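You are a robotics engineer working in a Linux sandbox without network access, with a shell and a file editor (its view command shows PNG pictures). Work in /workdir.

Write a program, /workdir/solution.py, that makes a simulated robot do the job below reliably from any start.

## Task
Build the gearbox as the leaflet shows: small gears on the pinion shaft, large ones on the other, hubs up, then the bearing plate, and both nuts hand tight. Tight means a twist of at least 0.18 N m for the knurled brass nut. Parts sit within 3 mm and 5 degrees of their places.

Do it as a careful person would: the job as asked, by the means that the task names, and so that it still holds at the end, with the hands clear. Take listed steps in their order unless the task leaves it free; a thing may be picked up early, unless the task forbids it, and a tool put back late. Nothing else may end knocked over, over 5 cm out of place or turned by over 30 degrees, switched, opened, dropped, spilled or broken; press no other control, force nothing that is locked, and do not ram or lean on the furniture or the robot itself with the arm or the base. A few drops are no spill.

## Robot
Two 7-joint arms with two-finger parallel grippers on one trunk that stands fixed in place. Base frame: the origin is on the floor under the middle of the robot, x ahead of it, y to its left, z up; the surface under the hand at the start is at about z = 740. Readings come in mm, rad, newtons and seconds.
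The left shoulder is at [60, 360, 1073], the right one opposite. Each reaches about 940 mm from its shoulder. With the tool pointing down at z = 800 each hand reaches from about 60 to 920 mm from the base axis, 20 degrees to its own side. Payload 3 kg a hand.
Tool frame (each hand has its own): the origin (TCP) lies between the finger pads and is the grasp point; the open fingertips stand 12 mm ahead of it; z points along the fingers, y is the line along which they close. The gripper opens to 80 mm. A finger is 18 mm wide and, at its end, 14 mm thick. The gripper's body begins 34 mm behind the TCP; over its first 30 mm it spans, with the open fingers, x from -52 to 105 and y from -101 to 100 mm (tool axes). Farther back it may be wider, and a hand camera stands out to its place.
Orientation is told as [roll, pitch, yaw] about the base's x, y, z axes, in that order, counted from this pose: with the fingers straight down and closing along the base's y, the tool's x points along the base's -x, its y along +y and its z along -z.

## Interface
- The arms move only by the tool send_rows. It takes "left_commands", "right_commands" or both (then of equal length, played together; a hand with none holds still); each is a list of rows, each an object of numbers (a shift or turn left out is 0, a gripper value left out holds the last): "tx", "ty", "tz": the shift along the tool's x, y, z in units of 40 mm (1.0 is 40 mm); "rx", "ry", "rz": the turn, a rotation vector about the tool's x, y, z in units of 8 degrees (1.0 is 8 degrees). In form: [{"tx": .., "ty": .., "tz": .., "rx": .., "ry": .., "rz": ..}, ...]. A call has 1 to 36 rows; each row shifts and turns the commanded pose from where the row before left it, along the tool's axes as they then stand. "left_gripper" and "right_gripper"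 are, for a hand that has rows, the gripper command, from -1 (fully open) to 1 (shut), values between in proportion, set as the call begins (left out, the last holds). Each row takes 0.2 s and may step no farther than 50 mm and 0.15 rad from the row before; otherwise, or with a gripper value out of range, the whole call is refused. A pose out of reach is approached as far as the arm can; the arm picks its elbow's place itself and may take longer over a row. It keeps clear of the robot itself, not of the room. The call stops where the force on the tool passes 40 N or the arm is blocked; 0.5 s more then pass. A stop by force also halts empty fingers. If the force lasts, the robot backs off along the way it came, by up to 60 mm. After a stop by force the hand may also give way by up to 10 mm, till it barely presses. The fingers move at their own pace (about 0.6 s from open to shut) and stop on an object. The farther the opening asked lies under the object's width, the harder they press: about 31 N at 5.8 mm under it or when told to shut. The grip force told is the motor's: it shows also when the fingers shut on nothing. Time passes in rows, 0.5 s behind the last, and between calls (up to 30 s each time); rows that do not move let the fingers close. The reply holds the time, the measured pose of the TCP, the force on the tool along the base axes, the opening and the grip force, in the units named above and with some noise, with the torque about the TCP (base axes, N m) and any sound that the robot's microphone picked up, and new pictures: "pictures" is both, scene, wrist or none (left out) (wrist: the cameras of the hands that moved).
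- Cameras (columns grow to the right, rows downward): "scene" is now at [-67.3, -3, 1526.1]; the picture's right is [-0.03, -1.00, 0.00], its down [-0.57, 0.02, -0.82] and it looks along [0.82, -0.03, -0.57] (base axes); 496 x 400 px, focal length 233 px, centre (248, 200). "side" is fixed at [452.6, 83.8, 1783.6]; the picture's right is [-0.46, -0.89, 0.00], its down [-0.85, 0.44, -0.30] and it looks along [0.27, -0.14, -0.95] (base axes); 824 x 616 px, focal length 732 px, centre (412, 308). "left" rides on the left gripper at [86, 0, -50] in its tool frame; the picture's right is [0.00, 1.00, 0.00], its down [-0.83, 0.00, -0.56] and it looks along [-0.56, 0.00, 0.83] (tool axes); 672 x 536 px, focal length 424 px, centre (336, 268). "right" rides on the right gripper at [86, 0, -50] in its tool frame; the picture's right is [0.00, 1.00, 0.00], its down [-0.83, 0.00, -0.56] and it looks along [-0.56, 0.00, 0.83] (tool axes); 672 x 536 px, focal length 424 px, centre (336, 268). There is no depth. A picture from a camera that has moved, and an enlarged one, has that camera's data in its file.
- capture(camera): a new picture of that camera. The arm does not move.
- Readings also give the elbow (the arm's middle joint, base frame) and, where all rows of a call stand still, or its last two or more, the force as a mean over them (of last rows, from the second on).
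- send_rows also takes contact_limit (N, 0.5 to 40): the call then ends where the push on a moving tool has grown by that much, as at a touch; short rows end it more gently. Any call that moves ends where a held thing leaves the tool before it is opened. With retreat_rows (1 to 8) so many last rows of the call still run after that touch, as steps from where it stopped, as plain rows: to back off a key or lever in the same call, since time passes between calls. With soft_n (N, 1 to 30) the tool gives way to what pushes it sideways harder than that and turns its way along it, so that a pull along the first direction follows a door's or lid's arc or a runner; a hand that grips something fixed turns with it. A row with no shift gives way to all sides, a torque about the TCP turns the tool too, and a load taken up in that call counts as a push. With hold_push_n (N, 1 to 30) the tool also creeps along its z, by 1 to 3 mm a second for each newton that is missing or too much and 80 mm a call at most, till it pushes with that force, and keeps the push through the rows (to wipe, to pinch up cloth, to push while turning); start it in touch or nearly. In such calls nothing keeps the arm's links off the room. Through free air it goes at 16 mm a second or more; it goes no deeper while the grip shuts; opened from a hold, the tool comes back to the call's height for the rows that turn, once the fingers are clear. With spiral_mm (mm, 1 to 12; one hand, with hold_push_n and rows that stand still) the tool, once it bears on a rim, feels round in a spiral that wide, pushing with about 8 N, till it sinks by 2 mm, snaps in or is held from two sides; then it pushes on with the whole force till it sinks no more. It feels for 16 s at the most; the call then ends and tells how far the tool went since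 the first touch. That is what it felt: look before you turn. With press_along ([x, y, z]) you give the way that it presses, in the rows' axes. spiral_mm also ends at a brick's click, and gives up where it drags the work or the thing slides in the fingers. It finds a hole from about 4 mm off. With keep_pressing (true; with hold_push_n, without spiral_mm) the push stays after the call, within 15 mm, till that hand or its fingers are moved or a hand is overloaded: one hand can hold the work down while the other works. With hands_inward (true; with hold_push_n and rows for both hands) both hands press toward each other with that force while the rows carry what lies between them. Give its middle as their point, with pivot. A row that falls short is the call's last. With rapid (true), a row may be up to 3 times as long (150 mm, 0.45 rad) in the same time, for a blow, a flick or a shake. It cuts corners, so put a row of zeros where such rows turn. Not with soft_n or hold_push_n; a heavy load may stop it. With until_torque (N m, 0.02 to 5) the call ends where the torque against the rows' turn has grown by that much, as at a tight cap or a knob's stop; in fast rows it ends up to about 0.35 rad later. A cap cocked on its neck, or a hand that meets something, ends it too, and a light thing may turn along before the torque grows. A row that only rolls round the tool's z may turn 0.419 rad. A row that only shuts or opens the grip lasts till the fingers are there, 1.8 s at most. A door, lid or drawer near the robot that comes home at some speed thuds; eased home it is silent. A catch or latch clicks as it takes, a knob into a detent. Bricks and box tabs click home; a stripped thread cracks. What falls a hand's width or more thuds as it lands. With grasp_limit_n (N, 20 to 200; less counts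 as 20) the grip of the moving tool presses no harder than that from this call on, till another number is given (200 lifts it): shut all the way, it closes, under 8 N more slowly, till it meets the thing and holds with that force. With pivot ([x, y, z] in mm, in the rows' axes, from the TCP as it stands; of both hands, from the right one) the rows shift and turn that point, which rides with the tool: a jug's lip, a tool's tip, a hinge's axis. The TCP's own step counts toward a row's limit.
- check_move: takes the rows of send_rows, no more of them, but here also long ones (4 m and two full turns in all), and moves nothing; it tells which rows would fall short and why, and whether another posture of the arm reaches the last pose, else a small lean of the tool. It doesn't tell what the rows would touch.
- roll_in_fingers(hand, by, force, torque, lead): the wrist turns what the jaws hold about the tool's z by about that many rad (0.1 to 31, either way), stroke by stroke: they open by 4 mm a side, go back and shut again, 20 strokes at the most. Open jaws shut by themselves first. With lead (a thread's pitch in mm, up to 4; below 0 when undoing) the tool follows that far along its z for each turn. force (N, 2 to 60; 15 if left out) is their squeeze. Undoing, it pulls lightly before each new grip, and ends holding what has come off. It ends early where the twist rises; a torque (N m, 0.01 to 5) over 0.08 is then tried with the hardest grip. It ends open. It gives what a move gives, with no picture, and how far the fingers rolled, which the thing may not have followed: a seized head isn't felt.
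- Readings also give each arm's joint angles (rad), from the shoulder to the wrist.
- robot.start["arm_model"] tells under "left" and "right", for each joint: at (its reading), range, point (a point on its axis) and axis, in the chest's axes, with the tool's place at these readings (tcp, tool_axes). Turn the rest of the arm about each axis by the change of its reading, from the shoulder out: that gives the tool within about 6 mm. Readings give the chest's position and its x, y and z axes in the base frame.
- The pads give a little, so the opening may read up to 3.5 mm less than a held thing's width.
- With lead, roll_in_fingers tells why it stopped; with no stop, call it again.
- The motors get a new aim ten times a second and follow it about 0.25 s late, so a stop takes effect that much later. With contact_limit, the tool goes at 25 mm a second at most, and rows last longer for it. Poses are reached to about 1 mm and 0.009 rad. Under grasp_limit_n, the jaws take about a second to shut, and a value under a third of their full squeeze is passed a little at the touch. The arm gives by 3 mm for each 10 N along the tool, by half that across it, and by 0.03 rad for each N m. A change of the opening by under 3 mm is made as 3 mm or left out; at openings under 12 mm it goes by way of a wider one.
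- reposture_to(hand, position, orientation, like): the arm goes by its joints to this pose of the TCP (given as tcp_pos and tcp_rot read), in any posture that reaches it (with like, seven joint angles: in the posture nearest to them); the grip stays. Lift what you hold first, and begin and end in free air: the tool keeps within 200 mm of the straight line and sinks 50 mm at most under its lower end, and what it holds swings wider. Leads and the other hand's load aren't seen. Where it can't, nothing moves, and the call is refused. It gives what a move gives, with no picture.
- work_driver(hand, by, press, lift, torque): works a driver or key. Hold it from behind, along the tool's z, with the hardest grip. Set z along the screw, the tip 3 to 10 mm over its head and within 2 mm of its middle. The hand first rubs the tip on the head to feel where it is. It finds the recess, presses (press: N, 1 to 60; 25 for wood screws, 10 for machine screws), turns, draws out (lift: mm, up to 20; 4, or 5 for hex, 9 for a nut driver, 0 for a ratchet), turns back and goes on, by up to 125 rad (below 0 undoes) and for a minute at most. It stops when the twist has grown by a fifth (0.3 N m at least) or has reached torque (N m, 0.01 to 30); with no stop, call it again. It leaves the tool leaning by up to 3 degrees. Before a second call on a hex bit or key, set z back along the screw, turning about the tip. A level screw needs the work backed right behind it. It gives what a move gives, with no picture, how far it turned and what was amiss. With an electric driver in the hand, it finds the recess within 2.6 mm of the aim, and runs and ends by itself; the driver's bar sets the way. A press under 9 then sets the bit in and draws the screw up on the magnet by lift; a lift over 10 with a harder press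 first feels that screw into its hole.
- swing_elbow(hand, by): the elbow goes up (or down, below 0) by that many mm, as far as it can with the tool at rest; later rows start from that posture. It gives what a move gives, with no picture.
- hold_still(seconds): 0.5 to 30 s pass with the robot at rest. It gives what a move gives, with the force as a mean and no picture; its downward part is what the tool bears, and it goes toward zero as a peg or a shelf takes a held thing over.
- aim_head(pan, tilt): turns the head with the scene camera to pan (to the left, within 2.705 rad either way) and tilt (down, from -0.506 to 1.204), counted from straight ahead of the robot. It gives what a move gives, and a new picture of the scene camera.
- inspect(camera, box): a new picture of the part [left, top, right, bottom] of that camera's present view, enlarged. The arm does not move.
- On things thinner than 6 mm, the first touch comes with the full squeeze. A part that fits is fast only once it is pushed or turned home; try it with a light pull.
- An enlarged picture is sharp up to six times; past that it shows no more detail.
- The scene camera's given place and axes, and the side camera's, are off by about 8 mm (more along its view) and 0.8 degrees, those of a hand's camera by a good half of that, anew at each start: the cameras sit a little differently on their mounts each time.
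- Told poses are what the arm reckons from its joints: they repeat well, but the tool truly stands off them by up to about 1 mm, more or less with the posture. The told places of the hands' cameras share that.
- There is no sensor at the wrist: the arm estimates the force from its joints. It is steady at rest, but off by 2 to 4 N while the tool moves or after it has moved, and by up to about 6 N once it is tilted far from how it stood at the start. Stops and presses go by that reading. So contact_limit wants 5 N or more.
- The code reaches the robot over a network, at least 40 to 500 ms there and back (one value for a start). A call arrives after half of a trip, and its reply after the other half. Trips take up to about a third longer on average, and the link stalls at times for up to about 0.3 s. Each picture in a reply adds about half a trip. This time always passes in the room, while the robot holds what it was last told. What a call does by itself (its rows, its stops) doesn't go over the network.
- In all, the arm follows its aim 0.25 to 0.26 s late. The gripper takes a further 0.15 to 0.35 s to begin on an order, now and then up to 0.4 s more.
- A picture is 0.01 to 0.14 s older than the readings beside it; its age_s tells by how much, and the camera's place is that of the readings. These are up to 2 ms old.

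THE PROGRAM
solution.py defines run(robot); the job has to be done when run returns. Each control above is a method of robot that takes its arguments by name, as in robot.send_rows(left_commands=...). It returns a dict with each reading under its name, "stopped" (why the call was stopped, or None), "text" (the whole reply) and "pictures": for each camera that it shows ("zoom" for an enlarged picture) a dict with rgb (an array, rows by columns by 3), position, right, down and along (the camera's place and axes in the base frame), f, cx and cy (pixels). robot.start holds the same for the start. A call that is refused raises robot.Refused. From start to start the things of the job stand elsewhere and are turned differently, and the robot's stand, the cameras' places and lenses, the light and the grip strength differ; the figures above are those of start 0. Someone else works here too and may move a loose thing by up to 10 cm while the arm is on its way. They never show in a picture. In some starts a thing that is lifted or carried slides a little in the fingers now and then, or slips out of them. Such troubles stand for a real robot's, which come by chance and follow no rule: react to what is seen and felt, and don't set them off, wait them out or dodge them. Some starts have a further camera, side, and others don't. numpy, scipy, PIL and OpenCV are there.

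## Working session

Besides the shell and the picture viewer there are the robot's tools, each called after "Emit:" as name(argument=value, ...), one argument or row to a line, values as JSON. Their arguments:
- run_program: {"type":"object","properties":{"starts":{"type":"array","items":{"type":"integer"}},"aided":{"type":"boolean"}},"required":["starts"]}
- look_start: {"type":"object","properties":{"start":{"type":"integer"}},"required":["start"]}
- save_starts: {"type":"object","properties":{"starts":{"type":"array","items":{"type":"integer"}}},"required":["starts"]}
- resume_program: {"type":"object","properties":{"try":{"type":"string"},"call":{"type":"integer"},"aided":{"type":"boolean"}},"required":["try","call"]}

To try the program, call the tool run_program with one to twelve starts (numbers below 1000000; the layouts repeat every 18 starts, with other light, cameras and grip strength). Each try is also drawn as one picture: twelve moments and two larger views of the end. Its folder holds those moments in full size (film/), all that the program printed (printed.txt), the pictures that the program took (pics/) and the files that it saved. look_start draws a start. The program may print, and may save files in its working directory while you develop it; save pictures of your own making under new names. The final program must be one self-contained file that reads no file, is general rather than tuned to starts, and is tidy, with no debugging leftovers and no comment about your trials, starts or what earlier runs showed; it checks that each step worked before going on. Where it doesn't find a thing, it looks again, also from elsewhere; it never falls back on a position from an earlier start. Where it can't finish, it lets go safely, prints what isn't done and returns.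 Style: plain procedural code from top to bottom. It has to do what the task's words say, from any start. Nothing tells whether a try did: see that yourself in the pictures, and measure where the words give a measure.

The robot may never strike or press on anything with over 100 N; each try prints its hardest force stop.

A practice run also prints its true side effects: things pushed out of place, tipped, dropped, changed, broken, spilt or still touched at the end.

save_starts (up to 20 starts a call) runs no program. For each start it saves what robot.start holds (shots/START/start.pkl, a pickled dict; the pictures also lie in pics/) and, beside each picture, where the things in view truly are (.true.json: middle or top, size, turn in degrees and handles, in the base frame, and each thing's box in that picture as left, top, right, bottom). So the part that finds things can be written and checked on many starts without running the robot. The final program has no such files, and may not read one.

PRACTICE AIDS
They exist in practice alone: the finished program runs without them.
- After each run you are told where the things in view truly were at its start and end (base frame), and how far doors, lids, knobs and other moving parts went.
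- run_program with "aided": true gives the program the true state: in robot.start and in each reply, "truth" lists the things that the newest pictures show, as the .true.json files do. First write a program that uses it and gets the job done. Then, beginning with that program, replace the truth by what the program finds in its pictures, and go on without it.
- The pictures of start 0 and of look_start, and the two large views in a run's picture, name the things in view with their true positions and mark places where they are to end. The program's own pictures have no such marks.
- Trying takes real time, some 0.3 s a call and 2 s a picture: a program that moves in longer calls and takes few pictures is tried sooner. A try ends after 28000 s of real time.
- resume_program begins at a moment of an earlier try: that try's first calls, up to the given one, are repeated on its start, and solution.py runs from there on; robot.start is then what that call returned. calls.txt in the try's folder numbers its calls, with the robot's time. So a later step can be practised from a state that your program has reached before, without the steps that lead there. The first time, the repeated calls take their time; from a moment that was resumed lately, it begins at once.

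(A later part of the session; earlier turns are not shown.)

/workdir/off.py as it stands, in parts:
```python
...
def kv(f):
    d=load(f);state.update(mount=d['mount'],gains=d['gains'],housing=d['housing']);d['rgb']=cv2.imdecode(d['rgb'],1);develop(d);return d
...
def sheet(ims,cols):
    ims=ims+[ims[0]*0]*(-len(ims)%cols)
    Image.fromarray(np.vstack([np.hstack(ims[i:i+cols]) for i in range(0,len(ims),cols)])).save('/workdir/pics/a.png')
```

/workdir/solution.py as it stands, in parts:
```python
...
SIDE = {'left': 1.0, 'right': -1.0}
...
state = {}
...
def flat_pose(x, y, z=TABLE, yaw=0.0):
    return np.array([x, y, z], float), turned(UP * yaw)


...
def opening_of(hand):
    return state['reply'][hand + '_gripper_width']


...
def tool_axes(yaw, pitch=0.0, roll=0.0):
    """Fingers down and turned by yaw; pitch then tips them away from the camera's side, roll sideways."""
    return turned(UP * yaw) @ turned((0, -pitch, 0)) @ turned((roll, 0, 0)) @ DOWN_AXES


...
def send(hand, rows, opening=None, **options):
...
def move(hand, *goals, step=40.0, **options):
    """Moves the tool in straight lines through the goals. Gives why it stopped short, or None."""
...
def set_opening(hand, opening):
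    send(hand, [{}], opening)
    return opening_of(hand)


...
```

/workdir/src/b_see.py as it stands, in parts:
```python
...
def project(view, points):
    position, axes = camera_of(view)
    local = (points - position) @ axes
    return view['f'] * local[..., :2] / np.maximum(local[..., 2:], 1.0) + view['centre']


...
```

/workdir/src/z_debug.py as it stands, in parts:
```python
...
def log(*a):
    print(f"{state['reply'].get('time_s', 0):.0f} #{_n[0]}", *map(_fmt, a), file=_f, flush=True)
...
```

Emit:
run_program(
  starts=[19,24,9,10,12,13,14,15,16,17],
  aided=true,
)

```text
start 19: the program ran to its end; ended at 1061 s after 375 calls; force stops 3, the hardest at 40 N; side effects: none; picture: runs/017_start19/film.png
truly, at the start (base frame, mm): pinion shaft middle [887.0, -235.0, 804.0], turned -87.0 degrees; splined shaft middle [890.0, -305.0, 809.0], turned -87.0 degrees; large red marked gear middle [609.0, -213.0, 749.0], turned -58.0 degrees; large yellow marked gear middle [698.0, 169.0, 749.0], turned -106.0 degrees; small yellow marked gear middle [629.0, -318.0, 749.0], turned 63.0 degrees; large green marked gear middle [780.0, -245.0, 749.0], turned -171.0 degrees; small green marked gear middle [581.0, 186.0, 749.0], turned 140.0 degrees; large blue marked gear middle [786.0, -346.0, 749.0], turned -142.0 degrees; small blue marked gear middle [714.0, 327.0, 749.0], turned 152.0 degrees; bearing plate middle [644.0, -37.0, 746.0], turned -98.0 degrees; knurled brass nut middle [580.0, -33.0, 747.0], turned 10.0 degrees; knurled brass nut middle [773.0, 150.0, 747.0], turned 13.0 degrees
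truly, at the end (base frame, mm): pinion shaft middle [760.0, -46.0, 827.0], turned -91.0 degrees; splined shaft middle [760.0, -94.0, 832.0], turned -82.0 degrees; large red marked gear middle [760.0, -94.0, 800.0], turned -17.0 degrees; large yellow marked gear middle [760.0, -94.0, 818.0], turned -54.0 degrees; large green marked gear middle [760.0, -94.0, 836.0], turned -142.0 degrees; small green marked gear middle [760.0, -46.0, 836.0], turned -168.0 degrees; large blue marked gear middle [760.0, -94.0, 854.0], turned -96.0 degrees; small blue marked gear middle [760.0, -46.0, 854.0], turned -158.0 degrees; bearing plate middle [760.0, -75.0, 870.0], turned -90.0 degrees; knurled brass nut middle [760.0, -148.0, 881.0], turned 30.0 degrees; knurled brass nut middle [760.0, -2.0, 881.0], turned 60.0 degrees

start 24: the program ran to its end; ended at 1129 s after 370 calls; force stops 0; side effects: none; picture: runs/017_start24/film.png
truly, at the start (base frame, mm): pinion shaft middle [848.0, -262.0, 804.0], turned -88.0 degrees; splined shaft middle [851.0, -332.0, 809.0], turned -88.0 degrees; large red marked gear middle [610.0, -239.0, 749.0], turned -86.0 degrees; large yellow marked gear middle [740.0, 202.0, 749.0], turned -95.0 degrees; small yellow marked gear middle [710.0, -437.0, 749.0], turned 88.0 degrees; large green marked gear middle [715.0, -208.0, 749.0], turned -137.0 degrees; small green marked gear middle [653.0, 92.0, 749.0], turned 99.0 degrees; large blue marked gear middle [729.0, -348.0, 749.0], turned -137.0 degrees; small blue marked gear middle [592.0, 286.0, 749.0], turned 168.0 degrees; bearing plate middle [581.0, -60.0, 746.0], turned -74.0 degrees; knurled brass nut middle [672.0, 162.0, 747.0], turned 16.0 degrees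; knurled brass nut middle [842.0, 118.0, 747.0], turned 8.0 degrees
truly, at the end (base frame, mm): pinion shaft middle [760.0, -46.0, 827.0], turned -93.0 degrees; splined shaft middle [760.0, -94.0, 832.0], turned -90.0 degrees; large red marked gear middle [760.0, -94.0, 800.0], turned -38.0 degrees; large yellow marked gear middle [760.0, -94.0, 818.0], turned -51.0 degrees; small yellow marked gear middle [760.0, -46.0, 818.0], turned 137.0 degrees; large green marked gear middle [760.0, -94.0, 836.0], turned -94.0 degrees; small green marked gear middle [760.0, -46.0, 836.0], turned -164.0 degrees; large blue marked gear middle [760.0, -94.0, 854.0], turned -95.0 degrees; small blue marked gear middle [760.0, -46.0, 854.0], turned -158.0 degrees; bearing plate middle [760.0, -75.0, 870.0], turned -90.0 degrees; knurled brass nut middle [760.0, -148.0, 881.0], turned 68.0 degrees; knurled brass nut middle [760.0, -2.0, 881.0], turned 67.0 degrees

start 9: the program ran to its end; ended at 839 s after 294 calls; force stops 0; side effects: none; picture: runs/017_start9/film.png
truly, at the start (base frame, mm): pinion shaft middle [842.0, -288.0, 804.0], turned -88.0 degrees; splined shaft middle [845.0, -358.0, 809.0], turned -88.0 degrees; large red marked gear middle [609.0, -250.0, 749.0], turned -81.0 degrees; large yellow marked gear middle [690.0, 167.0, 749.0], turned -79.0 degrees; small yellow marked gear middle [635.0, -360.0, 749.0], turned 101.0 degrees; large green marked gear middle [737.0, -238.0, 749.0], turned -157.0 degrees; small green marked gear middle [573.0, 165.0, 749.0], turned 125.0 degrees; large blue marked gear middle [746.0, -359.0, 749.0], turned -163.0 degrees; small blue marked gear middle [641.0, 259.0, 749.0], turned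 159.0 degrees; bearing plate middle [591.0, -54.0, 746.0], turned -78.0 degrees; knurled brass nut middle [596.0, 73.0, 747.0], turned -28.0 degrees; knurled brass nut middle [831.0, 201.0, 747.0], turned -6.0 degrees
truly, at the end (base frame, mm): pinion shaft middle [760.0, -46.0, 827.0], turned -84.0 degrees; splined shaft middle [760.0, -94.0, 832.0], turned -91.0 degrees; large red marked gear middle [760.0, -94.0, 800.0], turned -42.0 degrees; large yellow marked gear middle [760.0, -94.0, 818.0], turned -34.0 degrees; small yellow marked gear middle [760.0, -46.0, 818.0], turned 147.0 degrees; large green marked gear middle [760.0, -94.0, 836.0], turned -112.0 degrees; small green marked gear middle [760.0, -46.0, 836.0], turned 165.0 degrees; large blue marked gear middle [760.0, -94.0, 854.0], turned -112.0 degrees; small blue marked gear middle [760.0, -46.0, 854.0], turned -157.0 degrees; bearing plate middle [760.0, -75.0, 870.0], turned -90.0 degrees; knurled brass nut middle [760.0, -148.0, 881.0], turned -2.0 degrees; knurled brass nut middle [760.0, -2.0, 881.0], turned 50.0 degrees; shaft block middle [844.0, -323.0, 752.0], turned -88.0 degrees

start 10: the program ran to its end; ended at 963 s after 337 calls; force stops 0; side effects: none; picture: runs/017_start10/film.png
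truly, at the start (base frame, mm): pinion shaft middle [836.0, -325.0, 804.0], turned -89.0 degrees; splined shaft middle [838.0, -395.0, 809.0], turned -89.0 degrees; large red marked gear middle [608.0, -238.0, 749.0], turned -37.0 degrees; large yellow marked gear middle [728.0, 193.0, 749.0], turned -105.0 degrees; small yellow marked gear middle [579.0, -403.0, 749.0], turned 89.0 degrees; large green marked gear middle [773.0, -217.0, 749.0], turned -156.0 degrees; small green marked gear middle [627.0, 219.0, 749.0], turned 133.0 degrees; large blue marked gear middle [705.0, -372.0, 749.0], turned -160.0 degrees; small blue marked gear middle [652.0, 300.0, 749.0], turned 164.0 degrees; bearing plate middle [649.0, -64.0, 746.0], turned -93.0 degrees; knurled brass nut middle [554.0, -9.0, 747.0], turned 10.0 degrees; knurled brass nut middle [870.0, 242.0, 747.0], turned 36.0 degrees
truly, at the end (base frame, mm): pinion shaft middle [760.0, -46.0, 827.0], turned -88.0 degrees; splined shaft middle [760.0, -94.0, 832.0], turned -94.0 degrees; large red marked gear middle [760.0, -94.0, 800.0], turned 1.0 degrees; large yellow marked gear middle [760.0, -94.0, 818.0], turned -46.0 degrees; small yellow marked gear middle [760.0, -46.0, 818.0], turned 124.0 degrees; large green marked gear middle [760.0, -94.0, 836.0], turned -158.0 degrees; small green marked gear middle [760.0, -46.0, 836.0], turned 175.0 degrees; large blue marked gear middle [760.0, -94.0, 854.0], turned -110.0 degrees; small blue marked gear middle [760.0, -46.0, 854.0], turned -158.0 degrees; bearing plate middle [760.0, -75.0, 870.0], turned -90.0 degrees; knurled brass nut middle [760.0, -148.0, 881.0], turned 33.0 degrees; knurled brass nut middle [760.0, -2.0, 881.0], turned 89.0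 degrees; shaft block middle [837.0, -360.0, 752.0], turned -89.0 degrees

start 12: the program ran to its end; ended at 381 s after 187 calls; force stops 0; side effects: none; picture: runs/017_start12/film.png
truly, at the start (base frame, mm): pinion shaft middle [844.0, -243.0, 804.0], turned -95.0 degrees; splined shaft middle [837.0, -313.0, 809.0], turned -95.0 degrees; large red marked gear middle [607.0, -278.0, 749.0], turned -68.0 degrees; large yellow marked gear middle [733.0, 302.0, 749.0], turned -121.0 degrees; small yellow marked gear middle [678.0, -425.0, 749.0], turned 99.0 degrees; large green marked gear middle [711.0, -206.0, 749.0], turned -151.0 degrees; small green marked gear middle [645.0, 173.0, 749.0], turned 149.0 degrees; large blue marked gear middle [745.0, -333.0, 749.0], turned 165.0 degrees; small blue marked gear middle [723.0, 188.0, 749.0], turned 177.0 degrees; bearing plate middle [626.0, -37.0, 746.0], turned -103.0 degrees; knurled brass nut middle [552.0, 4.0, 747.0], turned 7.0 degrees; knurled brass nut middle [806.0, 196.0, 747.0], turned 10.0 degrees
truly, at the end (base frame, mm): pinion shaft middle [760.0, -46.0, 827.0], turned -94.0 degrees; splined shaft middle [760.0, -94.0, 832.0], turned -100.0 degrees; large red marked gear middle [760.0, -94.0, 800.0], turned -26.0 degrees; large yellow marked gear middle [760.0, -94.0, 818.0], turned -69.0 degrees; small yellow marked gear middle [760.0, -46.0, 818.0], turned 147.0 degrees; large green marked gear middle [670.0, -195.0, 749.0], turned 160.0 degrees; small green marked gear middle [645.0, 173.0, 749.0], turned 149.0 degrees; large blue marked gear middle [745.0, -333.0, 749.0], turned 165.0 degrees; small blue marked gear middle [723.0, 188.0, 749.0], turned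 177.0 degrees; bearing plate middle [626.0, -37.0, 746.0], turned -103.0 degrees; knurled brass nut middle [552.0, 4.0, 747.0], turned 7.0 degrees; knurled brass nut middle [806.0, 196.0, 747.0], turned 10.0 degrees
Stopped, as the large green gear is not to be found. Not fitted: large green gear, small green gear, large blue gear, small blue gear, bearing plate, first nut, second nut

start 13: the program ran to its end; ended at 1345 s after 323 calls; force stops 0; side effects: none; picture: runs/017_start13/film.png
truly, at the start (base frame, mm): pinion shaft middle [853.0, -258.0, 804.0], turned -105.0 degrees; splined shaft middle [835.0, -326.0, 809.0], turned -105.0 degrees; large red marked gear middle [608.0, -251.0, 749.0], turned -76.0 degrees; large yellow marked gear middle [722.0, 210.0, 749.0], turned -132.0 degrees; small yellow marked gear middle [616.0, -358.0, 749.0], turned 68.0 degrees; large green marked gear middle [717.0, -218.0, 749.0], turned -154.0 degrees; small green marked gear middle [579.0, 201.0, 749.0], turned 121.0 degrees; large blue marked gear middle [703.0, -391.0, 749.0], turned -173.0 degrees; small blue marked gear middle [735.0, 332.0, 749.0], turned 128.0 degrees; bearing plate middle [630.0, -76.0, 746.0], turned -81.0 degrees; knurled brass nut middle [606.0, 131.0, 747.0], turned 20.0 degrees; knurled brass nut middle [829.0, 134.0, 747.0], turned 15.0 degrees
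truly, at the end (base frame, mm): pinion shaft middle [760.0, -46.0, 827.0], turned -112.0 degrees; splined shaft middle [760.0, -94.0, 832.0], turned -104.0 degrees; large red marked gear middle [760.0, -94.0, 800.0], turned -20.0 degrees; large yellow marked gear middle [760.0, -94.0, 818.0], turned -95.0 degrees; small yellow marked gear middle [760.0, -46.0, 818.0], turned 108.0 degrees; large green marked gear middle [760.0, -94.0, 836.0], turned -113.0 degrees; small green marked gear middle [760.0, -46.0, 836.0], turned 167.0 degrees; large blue marked gear middle [760.0, -94.0, 854.0], turned -134.0 degrees; small blue marked gear middle [760.0, -46.0, 854.0], turned 168.0 degrees; bearing plate middle [760.0, -75.0, 870.0], turned -90.0 degrees; knurled brass nut middle [760.0, -148.0, 881.0], turned 54.0 degrees; knurled brass nut middle [760.0, -2.0, 881.0], turned 64.0 degrees

start 14: the program ran to its end; ended at 980 s after 310 calls; force stops 0; side effects: none; picture: runs/017_start14/film.png
truly, at the start (base frame, mm): pinion shaft middle [859.0, -258.0, 804.0], turned -110.0 degrees; splined shaft middle [836.0, -324.0, 809.0], turned -110.0 degrees; large red marked gear middle [607.0, -285.0, 749.0], turned -60.0 degrees; large yellow marked gear middle [718.0, 251.0, 749.0], turned -129.0 degrees; small yellow marked gear middle [587.0, -387.0, 749.0], turned 87.0 degrees; large green marked gear middle [729.0, -203.0, 749.0], turned -159.0 degrees; small green marked gear middle [613.0, 157.0, 749.0], turned 147.0 degrees; large blue marked gear middle [715.0, -390.0, 749.0], turned -145.0 degrees; small blue marked gear middle [605.0, 265.0, 749.0], turned 164.0 degrees; bearing plate middle [616.0, -59.0, 746.0], turned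 -56.0 degrees; knurled brass nut middle [631.0, 78.0, 747.0], turned 25.0 degrees; knurled brass nut middle [699.0, 144.0, 747.0], turned -35.0 degrees
truly, at the end (base frame, mm): pinion shaft middle [760.0, -46.0, 827.0], turned -111.0 degrees; splined shaft middle [760.0, -94.0, 832.0], turned -112.0 degrees; large red marked gear middle [760.0, -94.0, 800.0], turned -20.0 degrees; large yellow marked gear middle [760.0, -94.0, 818.0], turned -84.0 degrees; small yellow marked gear middle [760.0, -46.0, 818.0], turned 134.0 degrees; large green marked gear middle [760.0, -94.0, 836.0], turned -168.0 degrees; small green marked gear middle [760.0, -46.0, 836.0], turned -151.0 degrees; large blue marked gear middle [760.0, -94.0, 854.0], turned -111.0 degrees; small blue marked gear middle [760.0, -46.0, 854.0], turned -157.0 degrees; bearing plate middle [760.0, -75.0, 870.0], turned -90.0 degrees; knurled brass nut middle [760.0, -2.0, 881.0], turned 91.0 degrees; knurled brass nut middle [760.0, -148.0, 881.0], turned 16.0 degrees

start 15: the program ran to its end; ended at 980 s after 331 calls; force stops 0; side effects: none; picture: runs/017_start15/film.png
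truly, at the start (base frame, mm): pinion shaft middle [877.0, -315.0, 804.0], turned -84.0 degrees; splined shaft middle [885.0, -384.0, 809.0], turned -84.0 degrees; large red marked gear middle [622.0, -233.0, 749.0], turned -51.0 degrees; large yellow marked gear middle [746.0, 201.0, 749.0], turned -83.0 degrees; small yellow marked gear middle [660.0, -364.0, 749.0], turned 65.0 degrees; large green marked gear middle [754.0, -245.0, 749.0], turned -170.0 degrees; small green marked gear middle [635.0, 204.0, 749.0], turned 150.0 degrees; large blue marked gear middle [753.0, -378.0, 749.0], turned -138.0 degrees; small blue marked gear middle [682.0, 319.0, 749.0], turned -173.0 degrees; bearing plate middle [629.0, -70.0, 746.0], turned -114.0 degrees; knurled brass nut middle [559.0, 71.0, 747.0], turned 4.0 degrees; knurled brass nut middle [839.0, 212.0, 747.0], turned 1.0 degrees
truly, at the end (base frame, mm): pinion shaft middle [760.0, -46.0, 827.0], turned -84.0 degrees; splined shaft middle [760.0, -94.0, 832.0], turned -86.0 degrees; large red marked gear middle [760.0, -94.0, 800.0], turned -10.0 degrees; large yellow marked gear middle [760.0, -94.0, 818.0], turned -6.0 degrees; small yellow marked gear middle [760.0, -46.0, 818.0], turned 117.0 degrees; large green marked gear middle [760.0, -94.0, 836.0], turned -128.0 degrees; small green marked gear middle [760.0, -46.0, 836.0], turned -154.0 degrees; large blue marked gear middle [760.0, -94.0, 854.0], turned -92.0 degrees; small blue marked gear middle [760.0, -46.0, 854.0], turned -130.0 degrees; bearing plate middle [760.0, -75.0, 870.0], turned -90.0 degrees; knurled brass nut middle [760.0, -148.0, 881.0], turned 29.0 degrees; knurled brass nut middle [760.0, -2.0, 881.0], turned 53.0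 degrees

start 16: the program ran to its end; ended at 1011 s after 337 calls; force stops 0; side effects: none; picture: runs/017_start16/film.png
truly, at the start (base frame, mm): pinion shaft middle [884.0, -173.0, 804.0], turned -87.0 degrees; splined shaft middle [888.0, -242.0, 809.0], turned -87.0 degrees; large red marked gear middle [595.0, -260.0, 749.0], turned -74.0 degrees; large yellow marked gear middle [719.0, 183.0, 749.0], turned -77.0 degrees; small yellow marked gear middle [639.0, -381.0, 749.0], turned 122.0 degrees; large green marked gear middle [727.0, -205.0, 749.0], turned -169.0 degrees; small green marked gear middle [634.0, 207.0, 749.0], turned 140.0 degrees; large blue marked gear middle [728.0, -340.0, 749.0], turned -153.0 degrees; small blue marked gear middle [721.0, 337.0, 749.0], turned 130.0 degrees; bearing plate middle [636.0, -53.0, 746.0], turned -121.0 degrees; knurled brass nut middle [615.0, 83.0, 747.0], turned -5.0 degrees; knurled brass nut middle [780.0, 267.0, 747.0], turned 0.0 degrees
truly, at the end (base frame, mm): pinion shaft middle [760.0, -46.0, 827.0], turned -97.0 degrees; splined shaft middle [760.0, -94.0, 832.0], turned -89.0 degrees; large red marked gear middle [760.0, -94.0, 800.0], turned -25.0 degrees; large yellow marked gear middle [760.0, -94.0, 818.0], turned -31.0 degrees; small yellow marked gear middle [760.0, -46.0, 818.0], turned 162.0 degrees; large green marked gear middle [760.0, -94.0, 836.0], turned -178.0 degrees; small green marked gear middle [760.0, -46.0, 836.0], turned -175.0 degrees; large blue marked gear middle [760.0, -94.0, 854.0], turned -112.0 degrees; small blue marked gear middle [760.0, -46.0, 854.0], turned 171.0 degrees; bearing plate middle [760.0, -75.0, 870.0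], turned -90.0 degrees; knurled brass nut middle [760.0, -148.0, 881.0], turned 28.0 degrees; knurled brass nut middle [760.0, -2.0, 881.0], turned 54.0 degrees

start 17: the program ran to its end; ended at 1034 s after 324 calls; force stops 0; side effects: none; picture: runs/017_start17/film.png
truly, at the start (base frame, mm): pinion shaft middle [848.0, -305.0, 804.0], turned -68.0 degrees; splined shaft middle [874.0, -370.0, 809.0], turned -68.0 degrees; large red marked gear middle [606.0, -283.0, 749.0], turned -66.0 degrees; large yellow marked gear middle [708.0, 169.0, 749.0], turned -109.0 degrees; small yellow marked gear middle [587.0, -373.0, 749.0], turned 90.0 degrees; large green marked gear middle [720.0, -243.0, 749.0], turned -142.0 degrees; small green marked gear middle [609.0, 223.0, 749.0], turned 137.0 degrees; large blue marked gear middle [739.0, -341.0, 749.0], turned -160.0 degrees; small blue marked gear middle [724.0, 274.0, 749.0], turned 171.0 degrees; bearing plate middle [616.0, -66.0, 746.0], turned -82.0 degrees; knurled brass nut middle [661.0, 81.0, 747.0], turned -18.0 degrees; knurled brass nut middle [844.0, 211.0, 747.0], turned -33.0 degrees
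truly, at the end (base frame, mm): pinion shaft middle [760.0, -46.0, 827.0], turned -67.0 degrees; splined shaft middle [760.0, -94.0, 832.0], turned -65.0 degrees; large red marked gear middle [760.0, -94.0, 800.0], turned -26.0 degrees; large yellow marked gear middle [760.0, -94.0, 818.0], turned -56.0 degrees; small yellow marked gear middle [760.0, -46.0, 818.0], turned 146.0 degrees; large green marked gear middle [760.0, -94.0, 836.0], turned -95.0 degrees; small green marked gear middle [760.0, -46.0, 836.0], turned 178.0 degrees; large blue marked gear middle [760.0, -94.0, 854.0], turned -117.0 degrees; small blue marked gear middle [760.0, -46.0, 854.0], turned -130.0 degrees; bearing plate middle [760.0, -75.0, 870.0], turned -90.0 degrees; knurled brass nut middle [760.0, -2.0, 881.0], turned -117.0 degrees; knurled brass nut middle [760.0, -148.0, 881.0], turned 13.0 degrees
```

```bash
cd /workdir; cat > ev.sh <<'E'
#!/bin/sh
# notable events of a run
for f in runs/$1*/log.txt; do echo "== $f"; grep -E "STOP|LOST|FAILED|again|spiral|drag|width|search|SOUND|upset|turn over|stand up" $f | grep -v "torque asked" | cut -c1-${2:-170} | sed 's/; the commanded pose is now the measured one//; s/send_rows stopped in//' | head -${3:-14}; done
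E
sh ev.sh 017; grep -h -E "roll the|last" runs/017*/log.txt | sed 's/the twist at the wrist rose to the torque asked for/T/' | cut -c1-130 | head -50
```

```text
== runs/017_start10/log.txt
167 #92   again 70 None
436 #233 drag bearing plate [-21.2 21.2 0.000]
464 #244   again 70 None
== runs/017_start12/log.txt
296 #145    STOP  row 11 (right hand): the held thing left the tool ((480.5 400.1 999.4) (760.4 -94.3 929.
298 #147 LOST large green gear [760.4 -94.1 929.1] ((large green ma (670.0 -195.0 749.0) 180) (small green ma (645.0 173.0 749.0) 0))
301 #149 search large green gear right ((760.4 -94.1 950) 1.57 -0.300) False
305 #151 search large green gear right ((760.4 -94.1 950) 0.800 -0.300) False
308 #153 search large green gear right ((600 -290 1040) 0.000 -0.100) False
313 #155 search large green gear right ((560 -60 1000) 0.000 -0.100) False
318 #157 search large green gear right ((620 -420 980) 0.000 -0.300) False
321 #159 search large green gear right ((780 -400 980) 0.000 -0.100) False
325 #161 search large green gear right ((780 -290 980) 1.20 -0.100) False
330 #163 search large green gear right ((560 -200 960) 0.000 -0.300) False
334 #165 search large green gear right ((640 -150 980) 1.20 -0.100) False
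339 #167 search large green gear right ((760 -100 1000) 0.000 -0.100) False
346 #170 search large green gear left ((590 290 1040) 0.000 -0.100) False
351 #172 search large green gear left ((790 210 1000) -1.20 0.000) False
== runs/017_start13/log.txt
804 #269 drag second nut [0.000 30.0 0.000]
== runs/017_start14/log.txt
== runs/017_start15/log.txt
170 #94   again 22 False
174 #97 search large yellow gear left ((744.7 200.9 950) -0.712 -0.300) True
== runs/017_start16/log.txt
455 #221    STOP  row 3 (right hand): the held thing left the tool ((480.1 400.1 999.7) (579.5 188.9 786.7
456 #223 LOST small blue gear [579.6 189.1 786.9] ((large blue mar (760.0 -94.0 854.0) 0) (small blue mar (580.0 190.0 749.0) 0))
460 #225 search small blue gear right ((579.6 189.1 950) 0.801 -0.300) True
585 #285    STOP  row 3 (right hand): it sank and bears again, or is held from two sides ((480.4 400.4 999
585 #285   spiral 881.8 [760.4 -149.0 899.6] stopped in row 3 (right hand): it sank and bears again, or is held from two sides
stopped in row 3 (right hand): it sank and bears again, or is held from two sides
== runs/017_start17/log.txt
558 #287    STOP  row 3 (right hand): it sank and bears again, or is held from two sides ((481.3 399.2 100
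558 #287   spiral 881.7 [760.0 -147.9 896.5] stopped in row 3 (right hand): it sank and bears again, or is held from two sides
stopped in row 3 (right hand): it sank and bears again, or is held from two sides
== runs/017_start19/log.txt
379 #215 drag bearing plate [-11.48 27.7 0.000]
678 #276 drag second nut [30.0 0.000 0.000]
696 #283    STOP  row 9 (left hand): the force on the tool passed its limit at 40 N (the readings are from after the stop); the commanded pose is now 
704 #286   again 70 None
708 #289 search second nut left ((802.7 150.7 950) 1.24 -0.300) False
713 #291 search second nut left ((802.7 150.7 950) -0.800 -0.300) False
716 #293 search second nut left ((590 290 1040) 0.000 -0.100) True
716 #293 drag second nut [30.0 0.000 0.000]
732 #299    STOP  row 9 (left hand): the force on the tool passed its limit at 40 N (the readings are from after the stop); the commanded pose is now 
740 #302   again 70 None
743 #305 search second nut left ((804.4 150.3 950) 1.23 -0.300) False
749 #307 search second nut left ((804.4 150.3 950) -0.800 -0.300) True
749 #307 drag second nut [30.0 0.000 0.000]
764 #313    STOP  row 10 (left hand): the force on the tool passed its limit at 40 N (the readings are from after the stop); the commanded pose is now
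== runs/017_start24/log.txt
218 #124   again 22 False
318 #182    STOP  row 5 (right hand): the held thing left the tool ((479.4 399.5 999.9) (728.4 -348.3 912.
319 #184 LOST large blue gear [728.6 -348.2 912.6] ((large blue mar (731.0 -349.0 749.0) 0) (small blue mar (592.0 286.0 749.0) 0))
321 #186 search large blue gear right ((728.6 -348.2 950) 0.803 -0.300) True
364 #210    STOP  row 3 (left hand): the held thing left the tool ((592.0 286.0 787.8) (479.5 -399.0 1000.
365 #212 LOST small blue gear [592.0 285.9 787.6] ((large blue mar (760.0 -94.0 854.0) 0) (small blue mar (592.0 284.0 749.0) 0))
368 #214 search small blue gear left ((592.0 285.9 950) -0.021 -0.300) True
828 #300 drag second nut [0.000 30.0 0.000]
852 #309   again 70 None
864 #314   again 22 False
871 #317 search second nut left ((846.4 141.5 950) -1.63 -0.300) True
880 #321   again 22 False
886 #324 search second nut left ((845.8 139.1 950) -1.62 -0.300) True
896 #328   again 22 False
== runs/017_start9/log.txt
703 #292   roll T 3.21 [759.9 -148.1 894.8] (((760.0 -148.0 881.0) 34.0))
710 #294   last None 0.593 [760.0 -148.0 894.8] (((760.0 -148.0 881.0) 33.0))
937 #330   roll T 3.21 [760.1 -1.80 894.8] (((760.0 -148.0 881.0) 33.0) ((760.0 -2.00 881.0) 90.0))
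955 #332   last None 0.593 [760.3 -1.80 895.0] (((760.0 -148.0 881.0) 33.0) ((760.0 -2.00 881.0) 89.0))
790 #264   roll T 0.035 [759.6 -148.2 894.7] (((760.0 -148.0 881.0) 54.0))
798 #266   last None 0.593 [759.0 -147.8 894.7] (((760.0 -148.0 881.0) 54.0))
1326 #316   roll T 5.86 [760.5 -2.60 892.2] (((760.0 -148.0 881.0) 54.0) ((760.0 -2.00 881.0) 64.0))
1332 #318   last None 0.593 [760.5 -2.70 892.2] (((760.0 -148.0 881.0) 54.0) ((760.0 -2.00 881.0) 64.0))
731 #280   roll T 5.86 [759.8 -147.8 896.4] (((760.0 -148.0 881.0) 16.00))
746 #282   last None 0.593 [760.2 -148.4 896.6] (((760.0 -148.0 881.0) 16.00))
955 #303   roll T 6.14 [759.8 -2.10 895.5] (((760.0 -2.00 881.0) 92.0) ((760.0 -148.0 881.0) 16.00))
970 #305   last None 0.593 [759.7 -2.20 895.3] (((760.0 -2.00 881.0) 91.0) ((760.0 -148.0 881.0) 16.00))
693 #286   roll T 4.73 [761.2 -148.6 893.9] (((760.0 -148.0 881.0) 29.0))
700 #288   last None 0.593 [761.5 -148.8 894.1] (((760.0 -148.0 881.0) 29.0))
965 #324   roll T 14.09 [760.0 -2.40 892.0] (((760.0 -148.0 881.0) 29.0) ((760.0 -2.00 881.0) 53.0))
972 #326   last None 0.593 [760.3 -2.30 891.9] (((760.0 -148.0 881.0) 29.0) ((760.0 -2.00 881.0) 53.0))
749 #292   roll T 3.21 [760.4 -148.9 893.5] (((760.0 -148.0 881.0) 28.0))
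756 #294   last None 0.593 [760.4 -148.9 893.5] (((760.0 -148.0 881.0) 27.0))
991 #330   roll T 3.65 [760.5 -2.80 892.9] (((760.0 -148.0 881.0) 27.0) ((760.0 -2.00 881.0) 54.0))
999 #332   last None 0.593 [760.5 -3.30 893.0] (((760.0 -148.0 881.0) 28.0) ((760.0 -2.00 881.0) 54.0))
805 #295   roll T 8.95 [759.6 -148.0 894.8] (((760.0 -148.0 881.0) 14.00))
813 #297   last None 0.593 [759.7 -147.8 894.8] (((760.0 -148.0 881.0) 13.00))
1015 #317   roll T 3.65 [760.4 -2.60 895.1] (((760.0 -2.00 881.0) -117.0) ((760.0 -148.0 881.0) 13.00))
1022 #319   last None 0.593 [760.8 -3.10 895.3] (((760.0 -2.00 881.0) -117.0) ((760.0 -148.0 881.0) 13.00))
666 #271   roll T 6.35 [759.8 -148.5 895.3] (((760.0 -148.0 881.0) 31.0))
674 #273   last None 0.593 [759.5 -148.6 895.2] (((760.0 -148.0 881.0) 30.0))
1046 #368   roll T 7.75 [759.6 -2.40 895.9] (((760.0 -148.0 881.0) 30.0) ((760.0 -2.00 881.0) 60.0))
1053 #370   last None 0.593 [759.6 -2.20 895.9] (((760.0 -148.0 881.0) 30.0) ((760.0 -2.00 881.0) 60.0))
817 #295   roll T 6.16 [760.3 -148.3 894.6] (((760.0 -148.0 881.0) 68.0))
824 #297   last None 0.593 [760.2 -148.4 894.6] (((760.0 -148.0 881.0) 68.0))
1113 #363   roll T 5.01 [760.2 -2.20 895.2] (((760.0 -148.0 881.0) 68.0) ((760.0 -2.00 881.0) 67.0))
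1120 #365   last None 0.593 [759.9 -2.00 895.1] (((760.0 -148.0 881.0) 68.0) ((760.0 -2.00 881.0) 67.0))
599 #249   roll T 3.21 [760.0 -148.2 892.7] (((760.0 -148.0 881.0) -1.000))
606 #251   last None 0.593 [759.8 -148.4 892.6] (((760.0 -148.0 881.0) -2.00))
823 #287   roll T 3.63 [760.0 -1.90 891.8] (((760.0 -148.0 881.0) -2.00) ((760.0 -2.00 881.0) 50.0))
830 #289   last None 0.593 [760.2 -1.70 891.8] (((760.0 -148.0 881.0) -2.00) ((760.0 -2.00 881.0) 50.0))
```

```bash
cd /workdir; sed -n '/drag second/,$p' runs/017_start19/log.txt | cut -c1-290 | head -22;  echo; sed -n '/drag second/,$p' runs/017_start24/log.txt | cut -c1-170 | head -28; grep -h "roll \|inserted.*nut" runs/017_start1[356]/log.txt | grep -v STOP | sed 's/the twist at the wrist rose to the torque asked for/T/' | cut -c1-150; ls runs/017_start19/film runs/017_start19/*.pkl runs/017_start24/*.pkl | tr '\n' ' '
```

```text
678 #276 drag second nut [30.0 0.000 0.000]
683 #277 come down left second nut [773.4 150.1 766.0] (-1.77 [0.000 -0.000 0.000]) room 4.35 0.000
688 #279   sight second nut [773.1 151.1 740.0] 0.925
692 #281   sight second nut [773.0 151.2 740.0] 0.980
696 #283    STOP send_rows stopped in row 9 (left hand): the force on the tool passed its limit at 40 N (the readings are from after the stop); the commanded pose is now the mea ((776.5 151.6 766.4) (480.6 -399.5 1000.6))
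697 #284 come down left second nut [803.5 150.4 756.3] (1.24 [-0.142 0.049 0.000]) room 8.15 43.0
704 #286   sight second nut [805.8 151.5 740.0] 0.170
704 #286   again 70 None
708 #289 search second nut left ((802.7 150.7 950) 1.24 -0.300) False
713 #291 search second nut left ((802.7 150.7 950) -0.800 -0.300) False
716 #293 search second nut left ((590 290 1040) 0.000 -0.100) True
716 #293 drag second nut [30.0 0.000 0.000]
716 #293 come down left second nut [773.5 150.0 766.0] (-1.77 [0.000 -0.000 0.000]) room 4.25 0.000
723 #295   sight second nut [773.4 151.2 740.0] 0.943
727 #297   sight second nut [773.2 151.2 740.0] 0.887
732 #299    STOP send_rows stopped in row 9 (left hand): the force on the tool passed its limit at 40 N (the readings are from after the stop); the commanded pose is now the mea ((778.5 151.5 766.0) (480.6 -399.5 1000.6))
732 #300 come down left second nut [803.6 150.3 756.3] (1.24 [-0.142 0.049 0.000]) room 8.11 43.0
740 #302   sight second nut [805.6 151.0 740.0] 0.170
740 #302   again 70 None
743 #305 search second nut left ((804.4 150.3 950) 1.23 -0.300) False
749 #307 search second nut left ((804.4 150.3 950) -0.800 -0.300) True
749 #307 drag second nut [30.0 0.000 0.000]

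828 #300 drag second nut [0.000 30.0 0.000]
833 #301 come down left second nut [841.3 118.7 767.3] (0.015 [0.002 -0.150 0.000]) room 6.61 0.000
839 #303   sight second nut [842.5 118.1 740.0] 0.868
848 #307 come down left second nut [840.7 149.7 756.4] (0.751 [-0.088 -0.082 0.000]) room 9.86 43.0
852 #309   sight second nut [841.7 148.7 740.0] 0.000
852 #309   again 70 None
853 #310 come down left second nut [845.4 141.0 759.4] (-1.62 [-0.606 -0.074 0.000]) room 7.24 35.0
860 #312   sight second nut [847.0 137.8 740.0] 0.885
864 #314   sight second nut [846.6 136.6 740.0] 0.538
864 #314   again 22 False
871 #317 search second nut left ((846.4 141.5 950) -1.63 -0.300) True
871 #317 come down left second nut [845.9 141.2 759.4] (-1.62 [-0.606 -0.074 0.000]) room 7.49 35.0
876 #319   sight second nut [846.8 137.4 740.0] 0.827
880 #321   sight second nut [846.8 136.0 740.0] 0.481
880 #321   again 22 False
886 #324 search second nut left ((845.8 139.1 950) -1.62 -0.300) True
886 #324 come down left second nut [845.7 141.2 759.4] (-1.62 [-0.606 -0.074 0.000]) room 7.43 35.0
892 #326   sight second nut [846.9 137.7 740.0] 0.827
896 #328   sight second nut [846.7 135.5 740.0] 0.500
896 #328   again 22 False
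900 #331 search second nut left ((844.8 139.9 950) -1.63 -0.300) True
900 #331 come down left second nut [845.7 141.3 759.4] (-1.62 [-0.606 -0.074 0.000]) room 7.54 35.0
906 #333   sight second nut [846.9 138.0 740.0] 0.788
910 #335   sight second nut [846.5 136.6 740.0] 0.577
915 #339   hold second nut [8.51 -0.885 18.56] [-0.565 0.098 -0.819] was [8.50 -0.882 18.54] [-0.565 0.098 -0.819] 0.512 24.5 (TRUE (([5.48 -0.073 11.10] 5)))
915 #339 put down second nut [640.0 130.0 740.0] -1.62
918 #341   hold second nut [8.52 -0.881 18.56] [-0.565 0.098 -0.820] was [8.51 -0.885 18.56] [-0.565 0.098 -0.819] 0.000 24.5 (TRUE (([5.49 0.029 11.11] 5)))
928 #345 come down right second nut [640.0 130.0 755.0] (0.287 [0.000 -0.000 0.000]) room 12.61 43.0
502 #256 inserted first nut True 882.2 seat 874.0 entry 890.0 (-1.000 -1.30 -2.50) (TRUE (([-1.33 0.170 8.21] 0)))
567 #259   roll None 18.85 [760.2 -148.0 898.2] None
626 #260   roll None 15.71 [760.1 -149.6 895.2] None
702 #261   roll None 7.49 [760.0 -148.8 894.9] None
779 #262   roll None 10.84 [759.7 -148.4 894.6] None
790 #264   roll T 0.035 [759.6 -148.2 894.7] (((760.0 -148.0 881.0) 54.0))
876 #301 inserted second nut True 882.3 seat 874.0 entry 890.0 (0.200 -1.10 -1.30) (TRUE (([-0.093 0.315 7.70] 0)))
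940 #304   roll None 18.68 [760.4 -3.10 898.9] None
1000 #305   roll None 15.71 [759.6 -3.10 896.8] None
1067 #306   roll None 15.71 [760.3 -2.30 894.9] None
1131 #307   roll None 12.22 [760.4 -2.80 894.4] None
1193 #308   roll None 9.27 [760.6 -2.80 894.5] None
1253 #309   roll None 6.81 [760.2 -2.60 894.4] None
1326 #316   roll T 5.86 [760.5 -2.60 892.2] (((760.0 -148.0 881.0) 54.0) ((760.0 -2.00 881.0) 64.0))
515 #280 inserted first nut True 881.8 seat 874.0 entry 890.0 (-0.300 -0.300 1.60) (TRUE (([-0.983 0.217 8.60] 0)))
583 #283   roll None 19.02 [760.3 -147.5 897.9] None
646 #284   roll None 15.53 [760.2 -148.4 894.1] None
693 #286   roll T 4.73 [761.2 -148.6 893.9] (((760.0 -148.0 881.0) 29.0))
757 #318 inserted second nut True 882.0 seat 874.0 entry 890.0 (0.300 -0.400 0.100) (TRUE (([-0.302 0.441 8.40] 0)))
824 #321   roll None 18.68 [760.3 -2.00 897.6] None
887 #322   roll None 15.71 [760.5 -2.70 894.2] None
965 #324   roll T 14.09 [760.0 -2.40 892.0] (((760.0 -148.0 881.0) 29.0) ((760.0 -2.00 881.0) 53.0))
582 #284 inserted first nut True 887.4 seat 874.0 entry 890.0 (0.200 0.800 1.50) (TRUE (([-1.50 0.126 11.20] 0)))
586 #286 inserted first nut True 881.8 seat 874.0 entry 890.0 (1.20 1.60 1.90) (TRUE (([-1.00 0.395 10.60] 0)))
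654 #289   roll None 19.02 [760.5 -148.9 897.2] None
715 #290   roll None 15.53 [760.5 -149.0 894.2] None
749 #292   roll T 3.21 [760.4 -148.9 893.5] (((760.0 -148.0 881.0) 28.0))
820 #324 inserted second nut True 882.2 seat 874.0 entry 890.0 (-1.10 1.70 2.60) (TRUE (([-0.399 0.700 8.10] 0)))
886 #327   roll None 18.68 [760.4 -2.80 897.0] None
949 #328   roll None 15.71 [760.4 -3.10 893.4] None
991 #330   roll T 3.65 [760.5 -2.80 892.9] (((760.0 -148.0 881.0) 27.0) ((760.0 -2.00 881.0) 54.0))
runs/017_start19/v0286_unseen.pkl runs/017_start19/v0289_search.pkl runs/017_start19/v0291_search.pkl runs/017_start19/v0302_unseen.pkl runs/017_start19/v0305_search.pkl runs/017_start19/v0316_unseen.pkl runs/017_start19/v0319_search.pkl runs/017_start19/v0321_search.pkl runs/017_start19/v0323_search.pkl runs/017_start19/v0334_unseen.pkl runs/017_start24/v0124_unseen.pkl runs/017_start24/v0238_hold.pkl runs/017_start24/v0254_hold.pkl runs/017_start24/v0309_unseen.pkl runs/017_start24/v0314_unseen.pkl runs/017_start24/v0321_unseen.pkl runs/017_start24/v0328_unseen.pkl runs/017_start24/v0339_hold.pkl runs/017_start24/v0341_hold.pkl  runs/017_start19/film: 00_0s.png 01_35s.png 02_61s.png 03_97s.png 04_139s.png 05_202s.png 06_252s.png 07_353s.png 08_536s.png 09_780s.png 10_930s.png 11_1061s.png 
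```

```bash
cd /workdir; cat > mk.sh <<'E'
#!/bin/sh
# build the library plus a test file that defines its own run()
cd /workdir && cat src/[a-g]_*.py src/z_debug.py $1 > solution.py
E
cat > x1.py <<'E'

def begin(robot, pk=None):
    state.update(robot=robot, reply=robot.start, aim={}, held={}, poses={}, fitted=[], leaflet=[], sockets={},
                 mount={hand: np.zeros(6) for hand in SIDE}, gains={hand: np.ones(3) for hand in SIDE}, housing=flat_pose(760,-94,740,np.pi/2), working='right')
def run(robot):
    begin(robot)
    h='right'
    for z in (897,895,893,891,889.5):
      for dx in (0,1.5):
        move(h,(np.array([760+dx,-148,z]),tool_axes(-0.5)))
        set_opening(h,0); send(h,[{}]*3)
        t0=np.array(state['reply']['right_ft_torque']); w=opening_of(h); f=state['reply']['right_finger_force']
        T=[]
        for k in range(3):
            r=send(h,[{'rz':0.6}]*3); T.append(r['right_ft_torque'][2]-t0[2])
        print(z,dx,w,f,np.round(T,2),r['right_ft_force'])
        state['aim'][h]=None
        set_opening(h,38)
E
sh mk.sh x1.py
```

```text
(no output)
```

Emit:
resume_program(
  try="017_start13",
  call=262,
)

```text
start 13: the program ran to its end; ended at 889 s after 70 calls; force stops 0; side effects: none; picture: runs/018_start13/film.png
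truly, at the start (base frame, mm): pinion shaft middle [853.0, -258.0, 804.0], turned -105.0 degrees; splined shaft middle [835.0, -326.0, 809.0], turned -105.0 degrees; large red marked gear middle [608.0, -251.0, 749.0], turned -76.0 degrees; large yellow marked gear middle [722.0, 210.0, 749.0], turned -132.0 degrees; small yellow marked gear middle [616.0, -358.0, 749.0], turned 68.0 degrees; large green marked gear middle [717.0, -218.0, 749.0], turned -154.0 degrees; small green marked gear middle [579.0, 201.0, 749.0], turned 121.0 degrees; large blue marked gear middle [703.0, -391.0, 749.0], turned -173.0 degrees; small blue marked gear middle [735.0, 332.0, 749.0], turned 128.0 degrees; bearing plate middle [630.0, -76.0, 746.0], turned -81.0 degrees; knurled brass nut middle [606.0, 131.0, 747.0], turned 20.0 degrees; knurled brass nut middle [829.0, 134.0, 747.0], turned 15.0 degrees
truly, at the end (base frame, mm): pinion shaft middle [760.0, -46.0, 827.0], turned -112.0 degrees; splined shaft middle [760.0, -94.0, 832.0], turned -104.0 degrees; large red marked gear middle [760.0, -94.0, 800.0], turned -20.0 degrees; large yellow marked gear middle [760.0, -94.0, 818.0], turned -95.0 degrees; small yellow marked gear middle [760.0, -46.0, 818.0], turned 108.0 degrees; large green marked gear middle [760.0, -94.0, 836.0], turned -113.0 degrees; small green marked gear middle [760.0, -46.0, 836.0], turned 167.0 degrees; large blue marked gear middle [760.0, -94.0, 854.0], turned -134.0 degrees; small blue marked gear middle [760.0, -46.0, 854.0], turned 168.0 degrees; bearing plate middle [760.0, -75.0, 870.0], turned -90.0 degrees; knurled brass nut middle [760.0, -148.0, 881.0], turned 53.0 degrees; knurled brass nut middle [829.0, 134.0, 747.0], turned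 15.0 degrees; shaft block middle [844.0, -292.0, 752.0], turned -105.0 degrees; leaflet middle [983.0, 22.0, 873.0], turned -95.0 degrees
897 0 24.8 20.3 [ 0.    0.12 -0.16] [1.2, -2.0, -1.9]
897 1.5 24.8 19.8 [-0.14  0.13 -0.03] [-5.8, -3.1, -2.0]
895 0 24.8 20.0 [0.08 0.13 0.27] [-5.1, -4.5, -4.1]
895 1.5 24.8 20.1 [-0.13  0.25 -0.17] [-10.0, -5.8, 0.2]
893 0 25.2 19.8 [ 0.15  0.25 -0.17] [-7.4, -7.3, -1.2]
893 1.5 25.2 19.8 [ 0.02  0.03 -0.06] [-11.6, -10.2, -0.7]
891 0 25.2 19.9 [ 0.11 -0.01 -0.25] [-13.2, -9.7, 0.2]
891 1.5 25.2 21.0 [-0.05  0.22  0.02] [-18.9, -17.2, -0.1]
889.5 0 25.2 19.9 [ 0.22  0.15 -0.26] [-15.7, -15.6, -2.4]
889.5 1.5 25.2 19.9 [ 0.26  0.18 -0.07] [-20.0, -18.0, -0.9]
```

```bash
cd /workdir; python - <<'E'
s=open('x1.py').read()
a=s.index('def run')
open('x0.py','w').write(s[:a])
open('x1.py','w').write(s[:a]+'''def run(robot):
    begin(robot)
    h='right'
    def show(t): r=state['reply'];print(t,r['right_tcp_pos'],r['right_tcp_rot'],r['right_ft_force'],r['right_gripper_width'],r['right_joint angles'][-1])
    for z in (895,893,893,893):
        move(h,(np.array([760,-148,z]),tool_axes(-0.5)));show('at')
        set_opening(h,0); show('shut')
        for k in range(3):
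            r=send(h,[{'rz':0.6}]*3)
        show('turned')
        state['aim'][h]=None
        set_opening(h,38);show('open')
''')
E
sh mk.sh x1.py
```

```text
(no output)
```

Emit:
resume_program(
  try="017_start13",
  call=262,
)

```text
start 13: the program ran to its end; ended at 817 s after 24 calls; force stops 0; side effects: none; picture: runs/019_start13/film.png
truly, at the start (base frame, mm): pinion shaft middle [853.0, -258.0, 804.0], turned -105.0 degrees; splined shaft middle [835.0, -326.0, 809.0], turned -105.0 degrees; large red marked gear middle [608.0, -251.0, 749.0], turned -76.0 degrees; large yellow marked gear middle [722.0, 210.0, 749.0], turned -132.0 degrees; small yellow marked gear middle [616.0, -358.0, 749.0], turned 68.0 degrees; large green marked gear middle [717.0, -218.0, 749.0], turned -154.0 degrees; small green marked gear middle [579.0, 201.0, 749.0], turned 121.0 degrees; large blue marked gear middle [703.0, -391.0, 749.0], turned -173.0 degrees; small blue marked gear middle [735.0, 332.0, 749.0], turned 128.0 degrees; bearing plate middle [630.0, -76.0, 746.0], turned -81.0 degrees; knurled brass nut middle [606.0, 131.0, 747.0], turned 20.0 degrees; knurled brass nut middle [829.0, 134.0, 747.0], turned 15.0 degrees
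truly, at the end (base frame, mm): pinion shaft middle [760.0, -46.0, 827.0], turned -112.0 degrees; splined shaft middle [760.0, -94.0, 832.0], turned -104.0 degrees; large red marked gear middle [760.0, -94.0, 800.0], turned -20.0 degrees; large yellow marked gear middle [760.0, -94.0, 818.0], turned -95.0 degrees; small yellow marked gear middle [760.0, -46.0, 818.0], turned 108.0 degrees; large green marked gear middle [760.0, -94.0, 836.0], turned -113.0 degrees; small green marked gear middle [760.0, -46.0, 836.0], turned 167.0 degrees; large blue marked gear middle [760.0, -94.0, 854.0], turned -134.0 degrees; small blue marked gear middle [760.0, -46.0, 854.0], turned 168.0 degrees; bearing plate middle [760.0, -75.0, 870.0], turned -90.0 degrees; knurled brass nut middle [760.0, -148.0, 881.0], turned 54.0 degrees; knurled brass nut middle [829.0, 134.0, 747.0], turned 15.0 degrees; shaft block middle [844.0, -292.0, 752.0], turned -105.0 degrees; leaflet middle [983.0, 22.0, 873.0], turned -95.0 degrees
at [759.4, -147.4, 894.1] [0.005, 0.003, -0.503] [-0.8, 1.1, -1.8] 38.4 0.761
shut [759.3, -148.1, 894.1] [0.003, 0.005, -0.499] [-1.4, -0.5, -1.1] 25.2 0.757
turned [759.8, -148.0, 894.7] [0.004, 0.005, -1.257] [-1.8, -0.7, -1.9] 24.8 1.459
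open [759.8, -148.1, 894.7] [0.004, 0.005, -1.257] [-1.3, -1.0, -2.3] 37.7 1.459
at [759.7, -148.0, 892.0] [-0.003, 0.0, -0.494] [-0.6, -0.7, -4.4] 37.7 0.759
shut [759.7, -148.4, 892.3] [-0.002, 0.0, -0.497] [-1.6, -1.6, -2.9] 25.2 0.761
turned [760.0, -148.0, 892.5] [0.0, 0.002, -1.253] [-0.3, -1.7, -2.9] 25.2 1.459
open [759.9, -148.0, 892.5] [0.0, 0.002, -1.255] [0.4, -1.6, -3.3] 38.1 1.459
at [759.6, -147.9, 892.5] [-0.004, 0.0, -0.493] [0.2, -3.0, -2.0] 38.1 0.759
shut [759.5, -148.3, 892.7] [-0.004, 0.0, -0.494] [-1.3, -3.5, -1.3] 25.2 0.761
turned [760.0, -148.4, 893.0] [0.0, -0.003, -1.253] [-1.6, -1.1, -3.5] 25.2 1.449
open [760.2, -148.3, 893.0] [0.0, -0.003, -1.253] [-2.3, -0.7, -3.5] 38.1 1.449
at [759.2, -147.5, 892.5] [0.0, 0.002, -0.494] [-2.0, 0.1, -2.5] 38.1 0.745
shut [759.3, -148.4, 892.7] [-0.002, 0.002, -0.499] [-3.4, -2.4, -1.0] 25.2 0.752
turned [759.8, -147.2, 892.7] [0.0, 0.0, -1.25] [-0.8, -0.3, -1.5] 25.2 1.445
open [759.9, -147.3, 892.8] [0.0, 0.0, -1.25] [-1.3, -1.0, -1.7] 38.1 1.445
```

```bash
cd /workdir; cat > t15.py <<'E'
from off import *
import sys
ims=[]
for f in sorted(glob.glob('runs/017_start12/v*_search.pkl'))[:10]:
    v=kv(f);p=np.array([670,-195,758.])
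    c=project(v,p)
    if not(20<c[0]<650 and 20<c[1]<516): continue
    M=np.array([[-3,0,3*(60+c[0])],[0,-3,3*(60+c[1])]],float)
    ims.append(cv2.warpAffine(v['rgb'],M,(360,360),flags=cv2.INTER_CUBIC))
for f in sorted(glob.glob('runs/015_start11/v*_unseen.pkl'))[:3]:
    v=kv(f);c=project(v,np.array([626,79,750.]))
    M=np.array([[-3,0,3*(60+c[0])],[0,-3,3*(60+c[1])]],float)
    ims.append(cv2.warpAffine(v['rgb'],M,(360,360),flags=cv2.INTER_CUBIC))
sheet(ims[:5]+ims[-3:],4)
E
python t15.py
```

```text
(no output)
```

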